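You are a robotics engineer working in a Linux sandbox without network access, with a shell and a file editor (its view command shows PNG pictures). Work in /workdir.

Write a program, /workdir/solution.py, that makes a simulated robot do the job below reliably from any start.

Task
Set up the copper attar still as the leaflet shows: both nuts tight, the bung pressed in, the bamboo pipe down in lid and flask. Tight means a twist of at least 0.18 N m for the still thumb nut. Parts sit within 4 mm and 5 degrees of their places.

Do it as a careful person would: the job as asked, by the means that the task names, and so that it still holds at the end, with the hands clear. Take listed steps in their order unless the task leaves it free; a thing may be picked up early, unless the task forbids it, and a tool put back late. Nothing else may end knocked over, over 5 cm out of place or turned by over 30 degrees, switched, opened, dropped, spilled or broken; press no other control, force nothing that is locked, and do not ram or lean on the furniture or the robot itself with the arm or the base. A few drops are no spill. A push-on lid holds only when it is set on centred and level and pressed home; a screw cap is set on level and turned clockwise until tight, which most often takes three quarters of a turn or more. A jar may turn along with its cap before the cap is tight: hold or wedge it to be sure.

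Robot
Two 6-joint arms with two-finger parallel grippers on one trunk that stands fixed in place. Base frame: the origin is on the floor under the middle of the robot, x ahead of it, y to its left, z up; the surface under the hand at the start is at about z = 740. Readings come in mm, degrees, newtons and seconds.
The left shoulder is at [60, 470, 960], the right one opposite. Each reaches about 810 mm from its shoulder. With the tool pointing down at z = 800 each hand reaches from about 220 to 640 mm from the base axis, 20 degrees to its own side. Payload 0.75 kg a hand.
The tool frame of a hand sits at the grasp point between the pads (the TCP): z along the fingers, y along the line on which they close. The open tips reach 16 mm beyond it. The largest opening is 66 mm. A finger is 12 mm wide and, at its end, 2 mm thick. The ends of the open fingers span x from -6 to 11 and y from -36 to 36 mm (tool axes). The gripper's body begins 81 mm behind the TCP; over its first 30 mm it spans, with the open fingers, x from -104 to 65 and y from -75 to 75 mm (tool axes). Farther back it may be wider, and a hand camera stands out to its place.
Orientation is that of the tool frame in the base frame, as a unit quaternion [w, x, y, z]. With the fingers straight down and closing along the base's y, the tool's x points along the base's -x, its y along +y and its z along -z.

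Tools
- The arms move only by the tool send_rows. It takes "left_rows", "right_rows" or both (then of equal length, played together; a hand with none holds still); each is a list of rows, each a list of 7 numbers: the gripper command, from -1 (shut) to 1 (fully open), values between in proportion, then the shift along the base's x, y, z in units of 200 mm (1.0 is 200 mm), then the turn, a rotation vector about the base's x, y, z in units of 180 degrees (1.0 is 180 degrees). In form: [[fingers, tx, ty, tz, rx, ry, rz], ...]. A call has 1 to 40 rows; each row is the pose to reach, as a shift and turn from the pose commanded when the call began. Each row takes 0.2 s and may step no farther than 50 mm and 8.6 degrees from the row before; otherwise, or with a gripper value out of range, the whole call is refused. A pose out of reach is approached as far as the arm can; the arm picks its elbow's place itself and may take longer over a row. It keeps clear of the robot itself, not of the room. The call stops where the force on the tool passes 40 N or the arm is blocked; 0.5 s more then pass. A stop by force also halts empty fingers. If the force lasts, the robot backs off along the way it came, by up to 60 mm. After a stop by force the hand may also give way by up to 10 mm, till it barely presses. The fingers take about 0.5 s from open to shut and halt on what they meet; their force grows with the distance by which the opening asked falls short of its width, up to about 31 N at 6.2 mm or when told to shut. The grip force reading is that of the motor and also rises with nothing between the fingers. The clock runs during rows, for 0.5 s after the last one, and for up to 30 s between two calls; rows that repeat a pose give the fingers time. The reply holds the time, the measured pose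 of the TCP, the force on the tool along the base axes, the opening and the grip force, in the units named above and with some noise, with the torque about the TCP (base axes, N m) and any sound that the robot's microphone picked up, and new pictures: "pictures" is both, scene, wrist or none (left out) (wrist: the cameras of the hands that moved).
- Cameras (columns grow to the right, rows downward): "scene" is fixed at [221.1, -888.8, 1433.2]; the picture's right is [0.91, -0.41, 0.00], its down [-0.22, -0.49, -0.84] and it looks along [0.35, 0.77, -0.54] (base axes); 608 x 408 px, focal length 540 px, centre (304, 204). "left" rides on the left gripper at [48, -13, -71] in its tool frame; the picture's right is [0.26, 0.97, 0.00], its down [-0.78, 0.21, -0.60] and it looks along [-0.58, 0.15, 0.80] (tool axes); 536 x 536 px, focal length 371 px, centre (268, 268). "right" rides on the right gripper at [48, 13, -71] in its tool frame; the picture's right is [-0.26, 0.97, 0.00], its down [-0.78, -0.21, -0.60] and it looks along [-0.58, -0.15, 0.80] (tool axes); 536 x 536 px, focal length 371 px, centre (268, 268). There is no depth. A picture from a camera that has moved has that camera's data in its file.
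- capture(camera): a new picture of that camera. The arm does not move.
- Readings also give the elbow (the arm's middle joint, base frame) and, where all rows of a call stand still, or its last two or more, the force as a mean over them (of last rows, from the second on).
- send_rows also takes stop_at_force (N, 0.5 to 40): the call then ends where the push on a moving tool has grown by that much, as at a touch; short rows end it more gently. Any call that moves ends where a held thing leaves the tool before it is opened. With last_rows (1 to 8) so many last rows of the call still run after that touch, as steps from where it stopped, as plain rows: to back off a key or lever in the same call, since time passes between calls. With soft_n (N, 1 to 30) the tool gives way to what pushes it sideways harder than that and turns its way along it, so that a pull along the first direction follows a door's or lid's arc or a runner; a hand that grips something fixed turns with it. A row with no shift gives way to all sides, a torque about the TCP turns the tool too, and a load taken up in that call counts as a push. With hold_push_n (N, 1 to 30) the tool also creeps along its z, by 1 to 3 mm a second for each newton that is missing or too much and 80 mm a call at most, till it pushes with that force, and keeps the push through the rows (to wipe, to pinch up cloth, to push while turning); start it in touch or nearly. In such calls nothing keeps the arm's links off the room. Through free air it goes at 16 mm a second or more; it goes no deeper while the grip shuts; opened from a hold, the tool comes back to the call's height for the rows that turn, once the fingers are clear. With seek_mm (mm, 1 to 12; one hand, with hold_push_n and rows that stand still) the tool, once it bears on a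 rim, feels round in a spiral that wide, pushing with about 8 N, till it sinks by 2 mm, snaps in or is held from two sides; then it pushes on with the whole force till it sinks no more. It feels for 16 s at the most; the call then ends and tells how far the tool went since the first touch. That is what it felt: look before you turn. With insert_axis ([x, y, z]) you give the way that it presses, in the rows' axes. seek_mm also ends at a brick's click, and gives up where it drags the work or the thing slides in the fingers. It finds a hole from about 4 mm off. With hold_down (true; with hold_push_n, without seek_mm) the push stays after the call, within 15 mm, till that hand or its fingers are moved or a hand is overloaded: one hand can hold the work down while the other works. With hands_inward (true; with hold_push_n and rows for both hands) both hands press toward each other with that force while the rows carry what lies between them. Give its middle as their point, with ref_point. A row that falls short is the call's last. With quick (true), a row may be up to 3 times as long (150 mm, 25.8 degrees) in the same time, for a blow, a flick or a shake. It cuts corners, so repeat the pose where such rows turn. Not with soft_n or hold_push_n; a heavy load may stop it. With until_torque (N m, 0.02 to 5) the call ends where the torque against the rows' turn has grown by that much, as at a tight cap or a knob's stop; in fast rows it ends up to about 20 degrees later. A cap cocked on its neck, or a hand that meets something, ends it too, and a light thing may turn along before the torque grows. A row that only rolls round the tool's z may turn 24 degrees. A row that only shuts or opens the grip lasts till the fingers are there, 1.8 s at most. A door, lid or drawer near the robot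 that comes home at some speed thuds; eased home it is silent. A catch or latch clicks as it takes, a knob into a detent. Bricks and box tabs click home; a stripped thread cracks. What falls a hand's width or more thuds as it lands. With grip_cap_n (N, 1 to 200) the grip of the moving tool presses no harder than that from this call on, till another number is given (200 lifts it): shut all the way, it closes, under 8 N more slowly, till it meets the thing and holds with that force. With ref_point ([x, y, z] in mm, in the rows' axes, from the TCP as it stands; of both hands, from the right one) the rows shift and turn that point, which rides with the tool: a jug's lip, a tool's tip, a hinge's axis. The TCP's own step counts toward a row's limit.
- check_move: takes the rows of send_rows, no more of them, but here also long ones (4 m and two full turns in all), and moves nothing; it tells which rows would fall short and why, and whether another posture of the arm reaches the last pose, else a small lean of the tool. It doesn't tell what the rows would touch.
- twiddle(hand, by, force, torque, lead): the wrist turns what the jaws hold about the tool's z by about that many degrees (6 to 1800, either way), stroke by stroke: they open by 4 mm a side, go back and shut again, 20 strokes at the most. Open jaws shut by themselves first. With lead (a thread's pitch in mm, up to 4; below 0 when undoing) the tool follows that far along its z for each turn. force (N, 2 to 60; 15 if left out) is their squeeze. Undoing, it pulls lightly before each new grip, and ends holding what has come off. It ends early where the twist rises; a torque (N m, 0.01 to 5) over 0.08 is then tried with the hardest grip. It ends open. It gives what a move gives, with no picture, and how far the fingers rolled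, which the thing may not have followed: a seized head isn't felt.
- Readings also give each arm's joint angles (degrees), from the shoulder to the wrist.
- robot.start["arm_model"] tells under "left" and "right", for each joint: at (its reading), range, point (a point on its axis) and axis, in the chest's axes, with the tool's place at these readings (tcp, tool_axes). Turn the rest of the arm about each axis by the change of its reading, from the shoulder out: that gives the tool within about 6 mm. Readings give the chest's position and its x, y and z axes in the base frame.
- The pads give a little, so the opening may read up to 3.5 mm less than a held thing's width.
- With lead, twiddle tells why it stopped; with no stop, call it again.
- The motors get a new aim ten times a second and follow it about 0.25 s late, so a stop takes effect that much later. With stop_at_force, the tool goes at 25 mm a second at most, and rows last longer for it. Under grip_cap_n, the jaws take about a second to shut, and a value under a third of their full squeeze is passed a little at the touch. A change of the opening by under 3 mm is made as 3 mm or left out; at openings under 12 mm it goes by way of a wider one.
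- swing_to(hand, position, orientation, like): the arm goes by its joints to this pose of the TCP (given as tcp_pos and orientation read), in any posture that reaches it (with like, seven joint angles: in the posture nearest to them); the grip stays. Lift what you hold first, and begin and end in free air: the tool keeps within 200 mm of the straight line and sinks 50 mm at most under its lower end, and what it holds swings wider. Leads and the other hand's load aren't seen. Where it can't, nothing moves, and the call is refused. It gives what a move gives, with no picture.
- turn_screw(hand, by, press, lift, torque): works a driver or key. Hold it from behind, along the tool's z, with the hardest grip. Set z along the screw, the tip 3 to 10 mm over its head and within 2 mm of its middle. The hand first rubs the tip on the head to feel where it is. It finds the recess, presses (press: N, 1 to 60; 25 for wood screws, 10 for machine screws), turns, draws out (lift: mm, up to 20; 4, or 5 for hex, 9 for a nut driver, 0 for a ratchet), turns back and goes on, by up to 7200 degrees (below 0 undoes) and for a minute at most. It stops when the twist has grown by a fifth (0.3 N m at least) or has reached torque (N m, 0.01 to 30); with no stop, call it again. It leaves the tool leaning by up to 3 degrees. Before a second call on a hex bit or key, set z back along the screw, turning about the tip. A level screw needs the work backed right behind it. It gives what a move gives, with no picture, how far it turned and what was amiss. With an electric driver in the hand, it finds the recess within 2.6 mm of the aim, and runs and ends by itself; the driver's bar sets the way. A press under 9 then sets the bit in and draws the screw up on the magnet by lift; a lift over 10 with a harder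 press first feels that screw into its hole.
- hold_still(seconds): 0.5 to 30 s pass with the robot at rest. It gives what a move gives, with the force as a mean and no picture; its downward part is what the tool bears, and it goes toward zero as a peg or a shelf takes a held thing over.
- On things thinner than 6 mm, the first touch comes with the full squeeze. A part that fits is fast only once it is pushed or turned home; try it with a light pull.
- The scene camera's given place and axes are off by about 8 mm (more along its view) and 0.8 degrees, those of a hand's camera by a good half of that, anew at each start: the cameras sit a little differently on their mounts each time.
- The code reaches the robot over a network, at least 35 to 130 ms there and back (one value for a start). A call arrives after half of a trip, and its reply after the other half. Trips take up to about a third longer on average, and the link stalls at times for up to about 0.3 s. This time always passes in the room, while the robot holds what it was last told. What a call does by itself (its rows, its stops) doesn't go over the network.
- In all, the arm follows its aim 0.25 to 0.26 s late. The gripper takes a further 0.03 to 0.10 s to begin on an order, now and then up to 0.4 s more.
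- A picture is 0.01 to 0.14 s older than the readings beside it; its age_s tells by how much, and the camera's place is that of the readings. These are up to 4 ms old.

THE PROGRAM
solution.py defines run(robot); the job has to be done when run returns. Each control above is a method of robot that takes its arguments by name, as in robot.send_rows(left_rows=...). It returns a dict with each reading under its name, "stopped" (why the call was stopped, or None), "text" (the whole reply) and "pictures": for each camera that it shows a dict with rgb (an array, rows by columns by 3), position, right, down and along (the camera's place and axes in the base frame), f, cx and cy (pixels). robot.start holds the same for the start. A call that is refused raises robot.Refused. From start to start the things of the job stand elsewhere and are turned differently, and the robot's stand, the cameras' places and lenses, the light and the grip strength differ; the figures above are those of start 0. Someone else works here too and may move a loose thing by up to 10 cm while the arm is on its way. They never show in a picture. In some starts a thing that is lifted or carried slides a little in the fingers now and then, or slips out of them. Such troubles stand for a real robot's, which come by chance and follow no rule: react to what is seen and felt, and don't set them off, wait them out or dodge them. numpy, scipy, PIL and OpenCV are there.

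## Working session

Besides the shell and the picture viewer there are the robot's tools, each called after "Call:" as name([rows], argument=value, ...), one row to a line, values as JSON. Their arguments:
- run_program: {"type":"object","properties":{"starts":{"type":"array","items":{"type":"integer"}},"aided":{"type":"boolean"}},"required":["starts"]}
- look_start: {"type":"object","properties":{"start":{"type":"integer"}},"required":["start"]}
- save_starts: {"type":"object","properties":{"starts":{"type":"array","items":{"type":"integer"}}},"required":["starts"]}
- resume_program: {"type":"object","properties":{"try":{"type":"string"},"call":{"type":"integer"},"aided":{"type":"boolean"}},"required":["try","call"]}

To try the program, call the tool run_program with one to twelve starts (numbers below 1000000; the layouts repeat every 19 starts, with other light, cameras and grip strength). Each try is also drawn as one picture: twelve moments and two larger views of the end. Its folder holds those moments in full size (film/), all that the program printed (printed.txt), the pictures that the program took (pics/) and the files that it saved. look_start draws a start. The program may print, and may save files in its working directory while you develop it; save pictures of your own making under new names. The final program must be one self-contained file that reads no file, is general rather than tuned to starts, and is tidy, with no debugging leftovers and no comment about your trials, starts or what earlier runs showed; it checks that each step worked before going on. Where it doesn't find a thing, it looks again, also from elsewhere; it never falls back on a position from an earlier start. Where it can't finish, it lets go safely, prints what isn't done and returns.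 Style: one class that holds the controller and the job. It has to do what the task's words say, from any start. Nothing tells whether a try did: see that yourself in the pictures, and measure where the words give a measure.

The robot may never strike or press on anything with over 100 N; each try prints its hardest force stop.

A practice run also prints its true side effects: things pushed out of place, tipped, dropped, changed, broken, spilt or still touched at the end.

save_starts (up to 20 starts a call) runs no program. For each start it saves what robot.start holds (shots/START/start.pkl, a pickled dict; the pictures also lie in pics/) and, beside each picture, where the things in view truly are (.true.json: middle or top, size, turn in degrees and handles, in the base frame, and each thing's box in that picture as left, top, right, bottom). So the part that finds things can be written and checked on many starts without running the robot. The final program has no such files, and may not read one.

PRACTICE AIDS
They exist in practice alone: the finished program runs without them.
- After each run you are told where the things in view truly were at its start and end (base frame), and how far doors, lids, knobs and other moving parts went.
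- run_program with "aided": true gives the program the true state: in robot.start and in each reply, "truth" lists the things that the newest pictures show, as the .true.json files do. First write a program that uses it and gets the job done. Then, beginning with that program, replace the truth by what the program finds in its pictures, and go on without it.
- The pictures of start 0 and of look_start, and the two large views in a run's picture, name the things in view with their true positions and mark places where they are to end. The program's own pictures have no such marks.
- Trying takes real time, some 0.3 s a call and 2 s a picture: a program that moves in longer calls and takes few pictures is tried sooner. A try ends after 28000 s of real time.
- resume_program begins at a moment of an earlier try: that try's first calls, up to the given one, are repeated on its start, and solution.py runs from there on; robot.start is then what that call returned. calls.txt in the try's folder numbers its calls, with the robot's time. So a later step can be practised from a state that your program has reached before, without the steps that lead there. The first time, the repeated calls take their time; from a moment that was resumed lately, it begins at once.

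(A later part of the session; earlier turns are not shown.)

```bash
cd /workdir; cat src/h_class_work.py
```

```text
    # ------------------------------------------------------------ planning

    def posture_costs(self, arm, maps, poses, stroke, opening):
        """How awkward each tool pose is, with a straight stroke upward from it (inf: impossible)."""
        joints, costs = self.solve(arm, poses), np.full(poses.shape[:-2], np.inf)
        room = np.minimum(joint_room(joints), joint_room(self.solve(arm, shift(z=stroke) @ poses)))
        tilt = lean(poses @ DOWN)
        able = (room > -1.5) & (tilt < 62)
        costs[able] = (tilt[able] / 22) ** 2 + crowding(maps, poses[able], arm.body, opening)
        costs[able] += 20 / (1 + np.maximum(room[able], 0)) + 40 * np.maximum(-room[able], 0)
        costs[able] += np.where(clearance(maps, forearm_points(poses[able], joints[able])) < 10, np.inf, 0)
        return costs

    def grasp_costs(self, name, maps, poses, stroke):
        """Posture costs of a part's grasps, by arm, grip, tilt and yaw."""
        return np.array([[self.posture_costs(arm, maps, tools, stroke, hold.opening)
                          for tools, hold in zip(poses, grips_of(name))] for arm in self.arms])

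    def seat_pose(self, name):
        under = SEATS[name].base
        base = self.things[under].pose if under in self.built else self.seat_pose(under)
        if name == "flask":
            base = shift(*(base - self.things["stove"].pose)[:3, 3]) @ self.things["stove"].pose
        if name == "pipe":
            span = (base[:3, 3] - apply(self.things["lid"].pose, 50 * UP)) * (1, 1, 0)
            base = shift(*base[:3, 3] - span / 2) @ turn(Z, np.degrees(np.arctan2(span[Y], span[X])))
        return base @ SEATS[name].at

    def free_spots(self, name, maps):
        """Places on the table with room to set a part down, spread over what the arms reach."""
        if name == "pipe":
            return [self.things["rack"].pose @ shift(z=STANDS_AT[name][0])] if "rack" in self.things else []
        room = CELL * cv2.distanceTransform(np.uint8((self.outlying < 16) & (maps[0] < TABLE + 1)), cv2.DIST_L2, 5)
        needed = length(shape_of(name).points[:, :2]).max() + 10
        spots = []
        for x, y in itertools.product((230, 390), range(-560, 560, 160)):
            block_of = np.stack(np.meshgrid(x + np.arange(0, 160, 8), y + np.arange(0, 160, 8)), axis=-1).reshape(-1, 2)
            spare = np.minimum(room[map_cells(block_of)], block_of[:, X] - 190) - needed
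            if spare.max() > 0:
                spots.append(shift(*block_of[np.minimum(spare, 50).argmax()], TABLE))
        return spots

    def plan(self, name, aside=False, change=None):
        """Chooses arm and grasp for taking a part to its seat, or to a spot from where that works better.

        With a change, the part is only to be moved by that much where it is.
        """
        thing, maps = self.things[name], self.free_room(name)
        if not thing.shape.period:
            level = np.cross(UP, thing.pose[:3, Z]) @ thing.pose[:3, :3]
            thing.pose = thing.pose @ turn(Z, np.degrees(np.arctan2(level[Y], level[X])))
        grasps, own = grasps_of(name)
        own += sum(5 * (abs(lean(grasps @ DOWN) - tilt) < 8) for tilt in self.failed_tilts[name])
        period = thing.shape.period
        picking = own + self.grasp_costs(name, maps, thing.pose @ grasps, 40)
        if change is None:
            seated = shift(z=SEATS[name].short) @ self.seat_pose(name)
            placing = best_by_symmetry(self.grasp_costs(name, maps, seated @ grasps, SEATS[name].top + HOVER), period)
        else:
            placing = self.grasp_costs(name, self.free_room(name, *self.built), change @ thing.pose @ grasps, 40)
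        placing[:, [hold.rake != 0 for hold in grips_of(name)]] = np.inf
        options = [] if aside else [(picking + placing, None)]
        if aside or change is None and (picking + placing).min() > picking.min() + placing.min() + 5:
            for spot in self.free_spots(name, maps):
                there = self.grasp_costs(name, maps, spot @ grasps, 40)
                for yaw in range(0, period % 360 or 1, 10):
                    turned_there = np.roll(there, -yaw // 10, axis=-1)
                    onward = (own + turned_there + placing).min() - own.min() + 4
                    options.append((picking + best_by_symmetry(turned_there, period) + onward, spot @ turn(Z, yaw)))
        costs, spot = min(options, key=lambda option: option[0].min(), default=(picking + np.inf, None))
        choice = np.unravel_index(costs.argmin(), costs.shape)
        plans = [Record(arm=self.arms[choice[0]], hold=grips_of(name)[choice[1]],
                        grasp=grasps[choice[1:]], source=thing.pose, spot=spot, cost=costs.min())]
        if not period and lean(thing.pose) > 30 and costs.min() > RIGHTING_COST:
            plans += self.righting_plans(name, maps)
        best = min(plans, key=lambda plan: plan.cost)
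        if np.isinf(best.cost):
            raise RuntimeError(f"no grasp takes the {name} to its place")
        return best

    def righting_plans(self, name, maps):
        """Grasps on a round part that has fallen over, each with a spot to set it down as nearly upright as may be."""
        thing, with_it, plans = self.things[name], self.free_room(), []
        attitudes = np.array([resting(thing.shape, turn(X, slant) @ turn(Z, spin * side))
                              for slant in range(0, 130, 15) for spin in (60, 90, 120) for side in BOTH])
        spots = np.reshape([spot @ turn(Z, yaw) @ attitudes
                            for spot in self.free_spots(name, maps) for yaw in range(0, 360, 30)], (-1, 4, 4))
        for arm, hold, tilt in itertools.product(self.arms, grips_of(name), range(0, 360, 10)):
            grasps = turn(Z, GRIP_YAWS) @ hold.at @ shift(z=2.5) @ turn(Y, tilt) @ HANGING
            picking = hold.cost + self.posture_costs(arm, with_it, thing.pose @ grasps, 40, hold.opening)
            if len(spots) and not hold.rake and np.isfinite(picking.min()):
                there = self.posture_costs(arm, maps, spots @ grasps[0], 40, hold.opening) + 0.6 * lean(spots)
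                plans.append(Record(arm=arm, hold=hold, grasp=grasps[picking.argmin()], source=thing.pose,
                                    spot=spots[there.argmin()], cost=RIGHTING_COST + picking.min() + there.min()))
        return plans

    # ------------------------------------------------------------ handling

    def confirm(self, arm, name):
        """Looks at a part from where the hand is, and corrects its place unless other things hide it."""
        view, before = self.photograph(arm), self.things[name].pose
        if self.best_pose([view], name, [before], SLIDING, (10, 6, 4)) < SEEN:
            self.things[name].pose = before
            if self.edges_in(view, name).count > 30:
                raise RuntimeError(f"the {name} isn't where it was")

    def approach(self, name, plan):
        plan.arm.plan, plan.arm.opening = plan, 66
        self.travel(plan.arm, shift(z=40) @ self.things[name].pose @ plan.grasp)
        self.confirm(plan.arm, name)

    def take_hold(self, name, plan):
        arm = plan.arm
        self.approach(name, plan)
        arm.opening = plan.hold.opening
        self.lower(arm, self.things[name].pose @ plan.grasp, 6, FINGERTIPS, 2)
        self.confirm(arm, name)
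        self.straddle(arm, self.things[name].pose @ plan.grasp, 0.8)
        self.set_fingers(arm, plan.hold.width + 3)
        self.set_fingers(arm, 0)
        self.check_grip(arm, name, plan.hold)
        in_hand = inverse(self.tool(arm)) @ self.things[name].pose
        centring = plan.hold.rake - apply(in_hand @ plan.grasp, FINGERTIPS)[:, Y].mean()
        arm.held, arm.in_hand = name, shift(y=centring) @ in_hand

    def pick(self, name, plan):
        self.take_hold(name, plan)
        self.rise(plan.arm, 40, 5)
        self.check_grip(plan.arm, name, plan.hold)

    def check_grip(self, arm, name, hold):
        if abs(self.reading(arm, "finger_gap") + 1.5 - hold.width) > 4.5:
            raise RuntimeError(f"the {name} isn't in the fingers")

    def let_go(self, arm, opening=0.0):
        gap = self.reading(arm, "finger_gap")
        arm.held = None
        self.set_fingers(arm, gap + 4)
        self.set_fingers(arm, max(opening, gap + 10))
        self.rise(arm, 50)

    def stack(self, name, without=None):
        """A part, with those that shift along with it."""
        mates = [part for stack in STACKS if name in stack for part in stack]
        return [name] + [part for part in mates if part in self.built and part not in (name, without)]

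    def track(self, views, name, spread):
        """Sees where a part of the closed pot is now; the others have slid along with it."""
        before = self.things[name].pose
        score = self.refit(views, [name], spread)
        moved = (self.things[name].pose - before)[:2, 3]
        if score < SEEN + 0.1 or length(moved) > 3 * spread[X]:
            self.things[name].pose = before
            raise RuntimeError(f"the {name} isn't where it was")
        for part in {*self.stack("pot"), "lid"} - {name}:
            self.things[part].pose = shift(*moved) @ self.things[part].pose

    def follow_lid(self):
        """Takes the closed pot's pose from its lid, which shows far better."""
        pot = self.things["pot"].pose
        moved = facing_like(self.things["lid"].pose @ inverse(SEATS["lid"].at), pot) @ inverse(pot)
        for name in self.stack("pot"):
            self.things[name].pose = moved @ self.things[name].pose
        self.things["ring"].pose = self.seat_pose("ring")

    def fit_base(self, views, name):
        """Sees where the things are that a part goes onto."""
        if name in (*NUTS, "pipe"):
            self.track(views, "lid", NUDGED)
            self.follow_lid()
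        self.refit(views, self.stack(SEATS[name].base, name), NUDGED / 4 if name in NUTS else NUDGED)

    def measure(self, arm, at_seat=True):
        """Sees, with each camera at hand, where the held part and what it goes onto truly are."""
        views = [self.photograph(each) for each in self.arms if not each.parked]
        name, tool = arm.held, self.tool(arm)
        if at_seat:
            self.fit_base(views, name)
        score = self.refit(views, [name], IN_FINGERS, tool @ shift(*FINGERTIPS.mean(axis=0)))
        if score < SEEN - 0.1:
            raise RuntimeError(f"the {name} doesn't show in the fingers")
        arm.in_hand = inverse(tool) @ self.things[name].pose

    def handiest(self, arm, goal, stroke, opening):
        """Of the turns that leave the held part the same at its goal, the one that suits the arm best."""
        spins = turn(Z, np.arange(0, 360, shape_of(arm.held).period or 5))
        maps = self.free_room(arm.held)
        poses = goal @ spins @ inverse(arm.in_hand)
        costs = np.min([self.posture_costs(arm, maps, shift(z=short) @ poses, stroke, opening) + 5 * short
                        for short in (0, 2, 4)], axis=0)
        if np.isinf(costs.min()):
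            raise RuntimeError(f"the {arm.held} sits too awkwardly in the fingers")
        return spins[costs.argmin()]

    def set_down(self, arm, spot):
        name, opening = arm.held, arm.plan.hold.opening
        spot = spot @ self.handiest(arm, spot, HOVER, opening)
        tool = spot @ inverse(arm.in_hand)
        self.travel(arm, shift(z=HOVER + 10) @ tool)
        self.check_grip(arm, name, arm.plan.hold)
        self.lower(arm, tool, 3, FINGERTIPS, 3)
        self.lower(arm, tool, -5, FINGERTIPS)
        self.let_go(arm, opening)
        self.things[name].pose = spot

    def near_seat(self, name):
        if "stove" not in self.things or SEATS[name].base not in self.built:
            return False
        sideways, height, _ = self.misfit(name)
        return sideways < 6 and -SEATS[name].sunk - 5 < height < SEATS[name].gate - 2

    def misfit(self, name):
        """How far a part is from its seat: sideways, in height, and by its lean."""
        offset = inverse(self.seat_pose(name)) @ self.things[name].pose
        keys = SEATS[name].keys
        sideways = length((apply(offset, keys)[:, None] - keys)[..., :2]).min(axis=1).max()
        return sideways, (apply(offset, keys) - keys)[:, Z].mean(), lean(offset)

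    def sits(self, name, short=0.0, within=3.5):
        sideways, height, slant = self.misfit(name)
        DEBUG and print("  misfit %.1f z%.1f t%.1f" % (sideways, height, slant))
        return sideways < within and -3 - SEATS[name].sunk < height < short + 2.5 and slant < 4.5

    def put_in(self, name, plan):
        """Threads the held part into its seat, and keeps hold of it till it is seen to be there."""
        arm, place = plan.arm, SEATS[name]
        hover, spin = place.top + HOVER, None

        def goal():
            return self.seat_pose(name) @ spin @ inverse(arm.in_hand)

        def in_reach():
            heights = place.short, place.gate
            return spin is not None and all(self.reaches(arm, shift(z=height) @ goal(), 8) for height in heights)

        def down_to(height, *precision):
            return self.lower(arm, goal(), height, apply(arm.in_hand, place.keys), *precision)

        for _ in range(6):
            if not in_reach():
                spin = self.handiest(arm, shift(z=place.short) @ self.seat_pose(name), hover, plan.hold.opening)
                self.travel(arm, shift(z=hover) @ goal())
                self.check_grip(arm, name, plan.hold)
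                self.look_at(name, [Record(arm=arm, joints=arm.aim)], elevation=25)
            self.measure(arm)
            if not in_reach():
                continue
            if place.play < 2:
                down_to(place.gate + 9, 1.5, 6)
                self.measure(arm)
            height = down_to(place.gate + 2.5, 0.4 * place.play, 2.5, place.gate - 1)
            if height < place.gate + 4.5:
                height = down_to(place.short, 1.2 if place.play > 1 or place.short else np.inf)
            if name in NUTS and height > place.proud + 2.5:
                self.feel_for_hole(arm)
            self.check_grip(arm, name, plan.hold)
            self.measure(arm)
            if self.sits(name, max(place.proud, place.short)):
                return
            self.rise(arm, hover - self.misfit(name)[1] + 4, 5)
            arm.trim = np.zeros(6)
            if not arm.in_step:
                self.travel(arm, shift(z=hover) @ goal(), alone=False)
        raise RuntimeError(f"the {name} doesn't go into its seat")

    def inspect(self, name, proud):
        """Looks at a part that has been let go; tells whether it is in its seat."""
        views = self.look_at(name, [self.photograph(arm) for arm in self.arms if not arm.parked])
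        if name == "lid":
            self.track(views, name, NUDGED)
        self.fit_base(views, name)
        score = self.refit(views, [name], IN_SEAT)
        return self.sits(name, proud) and score > SEEN

    def stroke_for(self, name, lowest):
        """The arm and the grasps, in turning order, that make the best stroke on a nut at this place.

        The fingers' flanks keep well clear of the spout, since rubbing on it feels like a tight nut.
        """
        maps, options = self.free_room(name), []
        flanks = np.array([point for point in finger_points(NUT_OPENING - 6) if point[Z] < 0])
        for arm, tilt, skew in itertools.product(self.arms, np.arange(-45, 46, 2.5), (0, -10, 10, -15, 15, -20, 20)):
            slanted = shift(z=10.5 - skew ** 2 / 300) @ turn(X, skew) @ turn(Y, -tilt) @ HANGING
            grasps = turn(Z, -np.arange(0, 360, STROKE_STEP)) @ slanted
            poses = shift(*lowest) @ grasps
            costs = self.posture_costs(arm, maps, poses, 5, NUT_OPENING) + abs(tilt) / 5 + skew ** 2 / 20
            able = np.isfinite(costs)
            costs[able] += 2 * crowding(maps, poses[able], flanks, NUT_OPENING)
            joints = self.solve(arm, poses)
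            costs[abs(joints - np.roll(joints, 1, axis=0)).max(axis=1) > 3 * STROKE_STEP] = np.inf
            for first in np.flatnonzero(np.isfinite(costs)):
                order = (first + np.arange(280 // STROKE_STEP)) % len(costs)
                total = np.maximum.accumulate(costs[order])[1:] + 800 / STROKE_STEP / np.arange(1, len(order))
                options.append((total.min(), arm, grasps[order[:total.argmin() + 2]]))
        cost, *choice = min(options, key=lambda option: option[0], default=[np.inf])
        if np.isinf(cost):
            raise RuntimeError(f"no hand can turn the {name}")
        return choice

    def clearest(self, arm, name, poses):
        """The first of the tool poses from which the lid hides least of a nut."""
        points = apply(self.things[name].pose, 1.3 * shape_of(name).points[::5])
        sights = ((pose @ arm.mount)[:3, 3] - points for pose in poses)
        hidden = [first_hit(self.things["lid"], points, unit(sight)) < length(sight) for sight in sights]
        return np.sum(hidden, axis=1).argmin()

    def screw(self, name, turns):
        """Turns a nut clockwise, stroke by stroke, till it has had so many turns in all or is tight.

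        Once it has got on, it ends early where the fingers slip off or the pot slides out of their reach.
        """
        nut, thread = self.things[name], self.threads[name]
        arm, stroke = self.stroke_for(name, nut.pose[:3, 3] - UP * max(self.misfit(name)[1], 0))

        def poses():
            return shift(*nut.pose[:3, 3]) @ stroke

        def swing_back(first, last):
            self.follow(arm, [arm.aim, *self.solve(arm, poses()[steps_between(first, last)])])

        at = watch = self.clearest(arm, name, poses())
        arm.opening, seen_at, begun = 44, -1.0, thread.turns
        self.travel(arm, shift(z=25) @ poses()[watch])
        self.track([self.photograph(arm)], name, ON_STUD)
        self.lower(arm, poses()[watch], 1, FINGERTIPS, 1.8)
        while thread.turns < turns and not self.is_tight(name):
            if thread.turns > min(seen_at + 0.4, FEWEST_TURNS):
                swing_back(at, watch)
                self.track([self.photograph(arm)], name, ON_STUD)
                at, seen_at = watch, thread.turns
                if thread.turns > begun and joint_room(self.solve(arm, poses())).min() < -1.9:
                    break
            if at:
                swing_back(at, 0)
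            try:
                self.straddle(arm, shift(z=1) @ poses()[0], 1.8)
                at = self.turn_once(arm, name, poses()[:2 + int(360 * (turns - thread.turns) / STROKE_STEP)])
            except RuntimeError:
                DEBUG and print(" SLIP", self.robot.n)
                if thread.turns == begun:
                    raise
                break
            DEBUG and print(" end#%d %.2f" % (self.robot.n, thread.turns), np.round(self.tool(arm)[:3, 3] - poses()[at][:3, 3], 1), self.reading(arm, "finger_gap"), np.round(nut.pose[:3, 3], 1))
            arm.opening = NUT_OPENING + max(0, 10 - lean(stroke[0] @ DOWN) / 3)
        self.let_go(arm, arm.opening)

    def turn_once(self, arm, name, poses):
        """Grips a nut and turns it through the poses, feeling its twist; tells at which pose it ended.

        The twist is the torque reading, less what that showed while the nut ran freely. A nut that
        resists works its way out of the fingers, so the stroke ends there for a new grip. A twist
        that sets in only in mid-stroke may be the hand rubbing, and counts only after ample turns.
        """
        thread, path, at, twist = self.threads[name], self.solve(arm, poses), 0, 0.0
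        while at < len(path) - 1 and twist < 0.75 * TIGHT:
            piece = path[at + 1:at + (4 if thread.turns > EASY_TURNS else 13)]
            trying = thread.turns > (AMPLE_TURNS if at else FEWEST_TURNS)
            arm.opening = NUT_SQUEEZE
            self.follow(arm, [arm.aim] * (1 + trying) + list(piece), rest=0)
            self.check_grip(arm, name, GRIPS["nut"][0])
            at += len(piece)
            thread.turns += len(piece) * STROKE_STEP / 360
            thread.torques.append(self.reading(arm, "torque")[Z])
            twist = thread.torques[-1] - np.median(thread.torques)
            if trying:
                thread.excess += max(twist - TIGHT, 0)
            DEBUG and print(" %.2f" % thread.torques[-1], end="")
        return at

    def is_tight(self, name):
        """Whether a nut that is down has borne more than the twist asked for: once by far, or time and again."""
        return self.threads[name].excess > 0.6 * TIGHT

    def on_stove(self, name):
        """Where a part stands along and across the stove."""
        return (inverse(self.things["stove"].pose) @ self.things[name].pose)[:2, 3]

    def see_pot(self):
        """Sees where the closed pot and its spout are on the stove: it can slide on its lugs and rock about them."""
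        views = self.look_at("pot", [], 2, 35)
        for name in ("ring", "lid"):
            self.things[name].pose = self.seat_pose(name)
        self.refit(views, ["stove"], NUDGED)
        self.refit(views, ["lid", "pot", "ring"], ROCKED, self.things["pot"].pose @ shift(*LUGS.mean(axis=0)))
        self.refit(views, ["lid"], NUDGED)
        self.follow_lid()
        for name in self.stack("pot")[1:]:
            self.things[name].pose = self.seat_pose(name)
        for name in NUTS:
            self.refit(views, [name], ON_STUD)
        return np.mean([self.on_stove(name) for name in NUTS], axis=0), self.on_stove("lid")

    def see_receiver(self):
        """Sees where spout, tub and flask stand on the stove."""
        for name in ("tub", "flask", "bung"):
            self.things[name].pose = self.seat_pose(name)
        views = self.look_at("flask", self.look_at("lid", [], 1, 50, 60), 2, 45, 30)
        for names in (["stove"], ["lid"], ["tub"], self.stack("flask")):
            if self.refit(views, names, NUDGED) < SEEN + 0.1 and self.refit(views, names, 2 * IN_SEAT) < SEEN:
                raise RuntimeError(f"the {names[0]} isn't where it was")
        return [self.on_stove(name) for name in ("lid", "tub", "flask")]

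    def nudge(self, name, change, lift, keys=np.zeros((1, 3))):
        """Lifts a part a little in its seat and changes its pose, with its key points on a straight way.

        Where it doesn't come down again, it is taken back towards where it was.
        """
        plan = self.plan(name, change=change)
        arm = plan.arm
        self.take_hold(name, plan)
        start, keys = self.tool(arm), apply(arm.in_hand, keys)
        middle = shift(*keys.mean(axis=0))
        ends = start @ middle, change @ start @ middle
        if lift:
            self.lower(arm, start, lift, keys, 2.5, lift - 1.5)
            way = shift(z=lift) @ self.between(*ends, 6) @ inverse(middle)
            self.follow(arm, self.solve(arm, way) + arm.aim - self.solve(arm, shift(z=lift) @ start))
        for share, height in ((1, lift), (0.5, 2 * lift), (0, 2 * lift)):
            goal = partway(*ends, share) @ inverse(middle)
            if lift:
                self.lower(arm, goal, height, keys, 1.2)
            if self.lower(arm, goal, 0, keys, 0.6) < 3:
                break
        self.let_go(arm, plan.hold.opening)

    def along_stove(self, way):
        return shift(*self.things["stove"].pose[:2, :2] @ way)
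```

```bash
cd /workdir; cat src/i_class_job.py src/e_job_data.py; cat dev/nb2.py dev/rp.py dev/q155b.py
```

```text
    # ------------------------------------------------------------ the job

    def get_ready(self, name, again):
        """Finds the parts, and sees to it that the pot won't cut off the way to a nut."""
        self.take_stock()
        for nut in NUTS:
            behind = (self.things[nut].pose - self.seat_pose("pot"))[:2, 3] if nut in self.things else (0, 0)
            if behind[X] > 0 and length(behind) < 180:
                self.persist(self.fetch, nut)

    def fetch(self, name, again):
        self.locate(name)
        self.move_aside(name, self.plan(name, aside=True))

    def move_aside(self, name, plan):
        self.pick(name, plan)
        self.measure(plan.arm, at_seat=False)
        self.set_down(plan.arm, plan.spot)
        if lean(plan.spot) > 5:
            self.things[name].pose = shift(*apply(plan.spot, shape_of(name).middle)[:2], TABLE)
            self.locate(name)

    def uncover(self, name):
        """Takes away any loose nut that lies on a part or leans against it."""
        def covers(nut):
            over, under = (apply(self.things[of].pose, shape_of(of).points[::2]) for of in (nut, name))
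            return (cdist(over, under[under[:, Z] < over[:, Z].max() - 4]) < 3).any()

        for nut in NUTS:
            if nut in self.things and nut not in (name, *self.built) and covers(nut):
                self.locate(nut)
                if covers(nut):
                    self.move_aside(nut, self.plan(nut, aside=True))

    def install(self, name, again):
        """Takes a part from wherever it is to its seat, by way of the other hand if need be."""
        if again or name not in self.things or name in NUTS:
            self.locate(name)
        if again and name == "pipe" and self.misfit(name)[0] > 100:
            self.centre("pot", again)
            self.line_up("flask", again)
        if not self.sits(name, SEATS[name].proud):
            if again < ATTEMPTS / 2:
                self.uncover(name)
            plan = self.plan(name)
            for _ in range(4):
                if plan.spot is not None:
                    self.move_aside(name, plan)
                    plan = self.plan(name)
            self.pick(name, plan)
            self.put_in(name, plan)
            self.let_go(plan.arm, plan.hold.opening)
            if not self.inspect(name, SEATS[name].proud):
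                raise RuntimeError(f"the {name} hasn't stayed in its seat")
        self.built.append(name)

    def clamp(self, name, again):
        """Runs the handier nut almost down, so that the lid stays level, and then tightens both."""
        if again:
            self.centre("pot", 12 / again)
        near, far = sorted(NUTS, key=lambda nut: self.things[nut].pose[X, 3])
        for nut, turns in ((near, EASY_TURNS), (far, MOST_TURNS), (near, MOST_TURNS)):
            while self.threads[nut].turns < turns and not self.is_tight(nut):
                self.screw(nut, turns)
        self.see_pot()
        for nut in NUTS:
            if not (self.is_tight(nut) and self.sits(nut, 1, 6)):
                self.threads[nut].turns, self.threads[nut].excess = FEWEST_TURNS, 0.0
                raise RuntimeError(f"the {nut} isn't down and tight on the {name}")

    def centre(self, name, again):
        """Sets the closed pot straight by its spout, if turning the nuts has shifted it.

        The spout is to stand a little to the side away from the tub, for the pipe's sake. The load
        bends the arm, so each further try allows for what the last one was off by.
        """
        aim = SPOUT_X
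        for count in range(6):
            leeway = again + 0.3 * count
            pot, spout = self.see_pot() - np.array([FIRE_X, 0])
            DEBUG and print("  pot", np.round(pot, 1), np.round(spout, 1))
            central = max(length(pot), length(spout)) < 3.2 + leeway / 3
            if central and spout[X] < SPOUT_X + 0.5 + leeway and self.sits(name, 1, 9):
                return
            if count:
                aim = np.clip(aim - np.clip(0.6 * (spout[X] - SPOUT_X), -1, 1), -3, 2)
            pose = self.things[name].pose
            seated = facing_like(self.seat_pose(name) @ shift(aim, 0, 1), pose)
            self.nudge("lid", seated @ inverse(pose), 4, apply(inverse(SEATS["lid"].at), LUGS))
            self.things[name].pose = seated
        raise RuntimeError(f"the {name} doesn't sit straight in the stove")

    def press_home(self, name, again):
        """Presses on the bung's head with the fingertips till it snaps in."""
        if again:
            self.locate(name)
        plan = self.plan(name, change=SAME)
        arm = plan.arm
        self.approach(name, plan)
        arm.opening = 24
        on_top = self.things[name].pose @ shift(z=10.5) @ plan.grasp
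        self.lower(arm, on_top, 4, FINGERTIPS, 1)
        self.lower(arm, on_top, -6, FINGERTIPS)
        snapped = self.press(arm, PRESS_FORCE)
        self.rise(arm, 50)
        self.set_fingers(arm, 66)
        if not (self.inspect(name, -1) and (snapped or again)):
            raise RuntimeError(f"the {name} may not be right in")

    def line_up(self, name, again):
        """Shifts tub and flask within their play, till the bung is as far from the spout as the pipe needs."""
        for leeway in 0.15 * np.arange(6) + again:
            spout, tub, flask = self.see_receiver()
            DEBUG and print("  span", np.round(spout, 1), np.round(tub, 1), np.round(flask, 1))
            way = np.array([np.clip(spout[X] + SPAN, TUB_X - 2, TUB_X + 2.6), 0]) - flask
            if not self.sits(name, 0, 6):
                change = self.seat_pose(name) @ inverse(self.things[name].pose)
                self.nudge(name, about(self.seat_pose(name)[:3, 3], turn(Z, -heading(change))) @ change, 4)
            elif abs(way[X]) < 1 + leeway and length(flask - (TUB_X, 0)) < 3.6:
                return
            elif (flask + way - tub)[X] > 2.2 or abs(tub[Y]) > 1.8:
                self.nudge("tub", self.along_stove((TUB_X + 1.8, 0) - tub), 0)
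            else:
                self.nudge(name, self.along_stove(way + 0.7 * unit(way)), 3)
        raise RuntimeError(f"the {name} doesn't line up with the spout")

    def put_away(self, arm):
        """Sets the held part down on the handiest free spot, going by how it was seen or else meant to be held."""
        spots = sorted(self.free_spots(arm.held, self.free_room(arm.held)),
                       key=lambda spot: abs(length((spot[:3, 3] - shoulder(arm.side))[:2]) - 400))
        for in_hand, spot in itertools.product((arm.in_hand, inverse(arm.plan.grasp)), spots + [arm.plan.source]):
            if arm.held:
                arm.in_hand = in_hand
                with contextlib.suppress(RuntimeError):
                    self.set_down(arm, spot)

    def free_hands(self):
        """Leaves what is held in its seat or on the table, and draws the hands back."""
        for arm in self.arms:
            name = arm.held
            gripping = name and self.reading(arm, "finger_gap") > arm.plan.hold.width - 6
            if gripping and name not in self.built and not self.near_seat(name):
                self.failed_tilts[name].append(lean(arm.plan.grasp @ DOWN))
                self.put_away(arm)
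            if arm.held or not arm.parked and arm.opening < 66:
                self.let_go(arm)

    def persist(self, step, name):
        """Does a step, and begins it afresh where it goes wrong; tells whether it got done."""
        for again in range(ATTEMPTS):
            try:
                step(name, again)
                return True
            except (*TROUBLES, self.robot.Refused) as trouble:
                print(f"Setback: {trouble}.")
                with contextlib.suppress(*TROUBLES, self.robot.Refused):
                    self.free_hands()
        return False

    def run(self):
        after = {NUTS[-1]: [(self.clamp, "lid"), (self.centre, "pot")],
                 "bung": [(self.press_home, "bung"), (self.line_up, "flask")]}
        steps = [(self.get_ready, "parts")]
        for name in SEATS:
            steps += [(self.install, name), *after.get(name, ())]
        while steps and self.persist(*steps[0]):
            del steps[0]
        for arm in self.arms * 2:
            with contextlib.suppress(*TROUBLES, self.robot.Refused):
                self.park(arm)
        undone = ", ".join(f"{step.__name__.replace('_', ' ')} {name}" for step, name in steps)
        print(f"Not done: {undone}." if steps else "The still is set up.")

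# ---------------------------------------------------------------- the job

# Arm poses, as reach_pose takes them.
PARKED = (-10, 270, 1090, 0, 0)
FACING_WALL = ((0, 540, 1080, 52, 0), (12, 520, 1130, 58, 0), (-12, 520, 1130, 58, 0))
SURVEY = ((0, 520, 1120, 20, -150), (30, 480, 960, 25, -150), (10, 460, 1120, 20, -130),
          (-15, 240, 1080, -15, -60), (10, 260, 1060, -15, 20), (60, 220, 1120, -10, 10),
          (50, 400, 960, 0, -20), (70, 420, 1080, -15, 70), (50, 560, 1040, 40, 120),
          (10, 600, 1100, 35, 150))
LANDMARKS = ("stove", "lid", "pot", "tub", "flask", "basket", "ring")
NUTS = ("nut 1", "nut 2")
KNOB = 11.3 * UP
STANDS_AT = {"pipe": (12,), "nut 1": (0, 10), "nut 2": (0, 10)}

# The share of an outline that has to agree with the pictures.
SEEN, SURE = 0.45, 0.7

# How freely a fit may shift and turn a thing, along and about x, y and z.
SLIDING = np.array([60, 60, 0, 0, 0, 30.0])
PERCHED = np.array([0, 0, 5, 0, 0, 0.0])
TUMBLING = np.array([20, 20, 10, 40, 40, 40.0])
IN_FINGERS = np.array([2, 0.7, 2, 3, 6, 5.0])
IN_SEAT = np.array([4, 4, 4, 4, 4, 4.0])
ON_STUD = np.array([3, 3, 2, 1, 1, 0.0])
ROCKED = np.array([2, 4, 2, 1, 12, 2.0])
NUDGED = np.array([4, 4, 1, 0.5, 0.5, 2])


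def grip(tips, width, on=SAME, spare=7.0, cost=0.0, rake=0.0):
    """A place to hold a part: the height of the fingertips in a frame on it, and its width between them.

    With rake, the hand stays that far to one side, and the farther finger draws the part in.
    """
    opening = width + 2 * (spare + abs(rake))
    return Record(at=on @ shift(0, rake, tips), width=width, opening=opening, cost=cost, rake=rake)


PIPE_BAR = shift(z=91.8) @ turn(Y, 10.5)
GRIPS = dict(
    burner=[grip(8, 43.5, spare=5), grip(21.5, 17, spare=5, cost=2)],
    pot=[grip(82, 15, shift(y=54 * s)) for s in BOTH],
    sieve=[grip(68, 9.6), grip(73, 9.6, cost=3)],
    basket=[grip(45, 19), grip(49, 19, spare=5, cost=3)],
    ring=[grip(1.5, 10.8, shift(y=55.6 * s), spare=5) for s in BOTH],
    lid=[grip(35, 26)],
    nut=[grip(7.5, 25.5, spare=5),
         *(grip(tips, 25.5, turn(X, -skew * s), spare=4, cost=12 + skew, rake=16 * s)
           for s in BOTH for tips, skew in ((10, 2), (11.2, 8), (12.5, 9)))],
    tub=[grip(tips, 3.2, shift(0, 55.7 * s, 44) @ turn(X, -7.5 * s), cost=tips / 2) for s in BOTH for tips in (0, 9)],
    flask=[grip(98, 29.5, spare=9)],
    bung=[grip(13.5, 34, spare=6)],
    pipe=[grip(-9, 16, PIPE_BAR @ shift(x) @ turn(X, roll) @ turn(Z, flip), 15, x / 10 + abs(roll) / 8)
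          for x in (0, 40) for roll in (-40, -20, 0, 20, 40) for flip in (0, 180)])
GRIP_TILTS = np.arange(-70, 71, 5)
GRIP_YAWS = np.arange(0, 360, 10)
RIGHTING_COST = 30


def seat(base, at, gate, play, top=None, keys=((0, 0, 0),), short=0.0, proud=0.0, sunk=0.0):
    """Where a part belongs on another.

    Gate and top are heights over that place: at the gate the part's key points thread in, with
    so much play, and below the top it can't come in sideways. It is let go short of the place
    where the fingers can't follow it down; it may stand proud till it is screwed or pressed home,
    or be sunk by its own weight.
    """
    return Record(base=base, at=at, gate=gate, play=play, top=top or gate, keys=np.array(keys, float),
                  short=short, proud=proud, sunk=sunk)


LUGS = np.array([(0, 70 * s, 30) for s in BOTH])
# The leaflet's steps, in their order.
SEATS = {
    "burner": seat("stove", shift(FIRE_X, 0, 15), 4.5, 2, top=80, short=1.5),
    "pot": seat("stove", shift(FIRE_X - 1.2, 0, 55), 12, 2.5, top=35, keys=LUGS),
    "sieve": seat("pot", shift(z=4), 78, 3, top=110),
    "basket": seat("sieve", shift(z=20.3), 70, 3, top=90),
    "ring": seat("pot", shift(z=93.2), 6.5, 1.4, top=20, short=4.2),
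    "lid": seat("pot", shift(z=101.2), 20, 1, keys=[(0, STUD_Y * s, 0) for s in BOTH]),
    "nut 1": seat("pot", shift(0, STUD_Y, 104.2), 17, 1, short=6.5, proud=9),
    "nut 2": seat("pot", shift(0, -STUD_Y, 104.2), 17, 1, short=6.5, proud=9),
    "tub": seat("stove", shift(TUB_X + 1.2, 0, 14), 7, 2),
    "flask": seat("tub", shift(1.2, 0, 4), 6.5, 2, top=60),
    "bung": seat("flask", shift(z=113.2), 12, 1, proud=6),
    "pipe": seat("bung", shift(0.7, 0, 2) @ turn(Y, -0.7), 22, 1.6, keys=[(LEG_X, 0, 0), (-LEG_X, 0, 56)], sunk=4.5)}
# The bung has no stop for the pipe, which stays level only if spout and bung are this far apart.
SPAN, SPOUT_X = 2 * LEG_X + 4, -1.0
# Parts that shift as one once they are in place.
STACKS = (("pot", "sieve", "basket", "ring", *NUTS), ("flask", "bung"))
HOVER, CRUISING = 20, TABLE + 155
ATTEMPTS = 8
TROUBLES = (RuntimeError, ValueError, LookupError)  # a check that fails, or a fit with nothing to go on
PRESS_FORCE = 32
FINGERTIPS = np.array([(3, 15 * s, 14) for s in BOTH])
HANGING = turn(Y, -0.8) @ DOWN @ shift(-3, 0, -13)  # the tool, with its wrist plumb over its pads
TIGHT = 0.18
EASY_TURNS, FEWEST_TURNS, AMPLE_TURNS, MOST_TURNS = 5, 5.8, 6.9, 10
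STROKE_STEP, NUT_OPENING, NUT_SQUEEZE = 5, 34, 18


def grips_of(name):
    return GRIPS[name.split()[0]]


def grasps_of(name):
    """Every way to hold a part, by grip, tilt and yaw: the tool's pose on the part, and a cost."""
    alone, shape = shift(500, 0, TABLE + 300), shape_of(name)
    maps = height_maps([Record(shape=shape, pose=alone)] * (name != "pipe"))
    yaws = GRIP_YAWS[:1] if shape.period == 360 else GRIP_YAWS
    poses, costs = [], []
    for hold, tilt in itertools.product(grips_of(name), GRIP_TILTS):
        slant = np.radians(min(abs(tilt), 60))
        pad = shift(z=3 * np.cos(slant) + 5.5 * np.sin(slant))
        poses.append(turn(Z, yaws) @ hold.at @ pad @ turn(Y, -tilt) @ HANGING)
        costs.append(hold.cost + crowding(maps, alone @ poses[-1], body_points(0), hold.opening))
    layout = (-1, len(GRIP_TILTS), len(yaws))
    return np.reshape(poses, layout + (4, 4)), np.reshape(costs, layout)


def crowding(maps, poses, body, opening):
    """A cost for how near the hand comes to things at each pose."""
    for_body = {-4: np.inf, -2: 90, 0: 30, 2: 10, 4: 4, 6: 1.5, 10: 0.5, 16: 0}
    for_fingers = {-4: np.inf, -2: 50, 0: 8, 2: 3, 4: 1, 6: 0.4, 10: 0.1, 16: 0}
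    margins = zip(clearance(maps, carried(poses, body)), clearance(maps, carried(poses, finger_points(opening)), False))
    return np.array([for_body[a] + for_fingers[b] for a, b in margins])


def best_by_symmetry(costs, period):
    """For each grasp, the least cost among those that the part's symmetry makes the same."""
    step = max(period // 10, 1)
    return np.min([np.roll(costs, k, axis=-1) for k in range(0, len(GRIP_YAWS), step)], axis=0)


from q155b import *
def cases():
    for d,n,name,s,vs in pickle.load(open('/workdir/v/nuts.pkl','rb')):
        b=StillBuilder(Record(start={}))
        for a,x in zip(b.arms,s['arms']): vars(a).update(x)
        for k,p in s['things'].items(): b.suppose(k,p)
        b.built=s['rest']['built'];V=[]
        for c,a,q,gap,lens,bl,rgb in vs:
            v=Record(arm=b.arms[a=='right'],joints=q,gap=gap,lens=lens,rgb=rgb,n=c,distances={},blinds=[Record(shape=x,pose=p) for x,p in zip((FOREARM_SHAPE,HAND_SHAPE,FINGER_SHAPE,FINGER_SHAPE),bl)]);b.develop(v);V.append(v)
        yield '%s#%d'%(d,n),b,name,V
    d='057_start155';b=rebuilt(d)
    for n in ('burner','pot','sieve','basket','ring','lid','nut 1'): b.suppose(n,b.seat_pose(n));b.built.append(n)
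    yield d,b,'nut 2',[view_of(b,d,f,g) for f,g in(('500_right',66),('503_right',66),('509_left',66),('515_left',35))]
def crop(b,v,name,size=200):
    P=apply(inverse(b.camera(v))@b.things[name].pose,KNOB);sc=size/44/(v.lens[0]/P[2]);im=draw(b,v,sc,[name]);x,y=(sc*project(v.lens,P)).astype(int)
    return np.pad(im,((size,size),(size,size),(0,0)))[y+size//2:y+3*size//2,x+size//2:x+3*size//2]
if __name__=='__main__':
    ims=[];lab=[]
    for tag,b,name,V in cases():
        P=b.things[name].pose;a=b.agreement(V[:2],name)
        if lean(P)>5 or a<.82:
            print(tag,'%.2f %.2f'%(a,miscolouring(b,V[:2],name)),np.round(P[:3,2],2),np.round(apply(P,KNOB)));ims+=[crop(b,v,name) for v in V[:3]];lab+=[tag.replace('start',''),'%.2f'%a,'']
    mont(ims,'../v/m.png',9,1,lab)
"""rebuilds a StillBuilder from the pics/ folder of a run without a log"""
from off import *
import json
_S=pickle.load(open('/workdir/runs/056_start124/state_insta_burner.pkl','rb'))
def view_of(b,d,f,gap=66):
    j=json.load(open('/workdir/runs/%s/pics/%s.json'%(d,f)));arm=b.arms['right' in f]
    v=Record(arm=arm,joints=joint_angles(arm.side,camera_pose(j)@inverse(arm.nominal)),gap=gap,rgb=cv2.imread('/workdir/runs/%s/pics/%s.png'%(d,f))[...,::-1].copy(),
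             lens=np.array([j['f'],j['cx']-.5,j['cy']-.5]),blinds=[],distances={},n=f)
    if arm.grey is not None: b.develop(v)
    return v
def rebuilt(d):
    b=StillBuilder(Record(start={}));c='/workdir/runs/%s/rebuilt.pkl'%d
    if os.path.exists(c):
        s=pickle.load(open(c,'rb'))
        for a,x in zip(b.arms,s[0]): vars(a).update(x)
        for k,p in s[1].items(): b.suppose(k,p)
        return b
    F=sorted((os.path.basename(f)[:-4] for f in glob.glob('/workdir/runs/%s/pics/*.png'%d) if not os.path.basename(f).startswith('000')),key=lambda f:int(f.split('_')[0]))
    for a,x in zip(b.arms,_S['arms']): a.nominal=a.mount=x['nominal']
    views=[];wall={'left':[],'right':[]}
    for f in F:
        v=view_of(b,d,f);T=b.tool(v.arm,v.joints)
        if lean(T)<133 and T[2,3]>1060: w=wall[v.arm.name];v.gap=(20,43,66)[len(w)%3];w.append(v)
        else: views.append(v)
        if len(views)==20: break
    for a in b.arms: a.mount,q=max((fit_mount(wall[a.name][k:k+3],a.nominal) for k in range(0,len(wall[a.name]),3)),key=lambda r:r[1]);print('mount',q)
    b.calibrate_arms(views);b.things={}
    for n in SHAPES:
        if n!='nut': b.find(views,n)
    b.fit(views,[b.group([n],SLIDING) for n in b.things],(6,4,3),calibrate=True)
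    for n in NUTS: b.find(views,n)
    pickle.dump(([vars(a) for a in b.arms],{n:t.pose for n,t in b.things.items()}),open(c,'wb'))
    return b
from rp import *
def miscolouring(self, views, name):
    thing, wrong, area = self.things[name], 0, 1
    steps = np.linspace(-1.2, 1.2, 45) * thing.shape.radius
    screen = np.stack(np.meshgrid(steps, steps, 0), axis=-1).reshape(-1, 3)
    for view in views:
        camera = self.camera(view)
        points = screen + apply(inverse(camera) @ thing.pose, thing.shape.middle)
        flags = sample(view.flags, project(view.lens, points)[None])[0]
        rays = unit(points) @ camera[:3, :3].T
        eyes = np.broadcast_to(camera[:3, 3], rays.shape)
        inside = np.isfinite(first_hit(thing, eyes, rays))
        alone = flags > 0
        for other in (*self.things.values(), *view.blinds):
            if other is not thing:
                alone &= np.isinf(first_hit(other, eyes, rays))
        wrong += (inside != (flags & (YELLOW | WOOD) > 0))[alone].sum()
        area += inside.sum()
    return wrong / area
if __name__=='__main__':
    d='057_start155';b=rebuilt(d)
    for n in ('burner','pot','sieve','basket','ring','lid','nut 1'): b.suppose(n,b.seat_pose(n));b.built.append(n)
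    V=[view_of(b,d,f) for f in('500_right','503_right')]
    A=b.credibility
    def cred(v,n):
        c=A(v,n);P=b.things[n].pose;print('  agree %.2f cred %.2f mis %.3f'%(b.agreement(v,n),c,miscolouring(b,v,n)),np.round(apply(P,KNOB),1),np.round(P[:3,2],2));return c
    b.credibility=cred
    print(b.find_attitude(V,'nut 2'))
```

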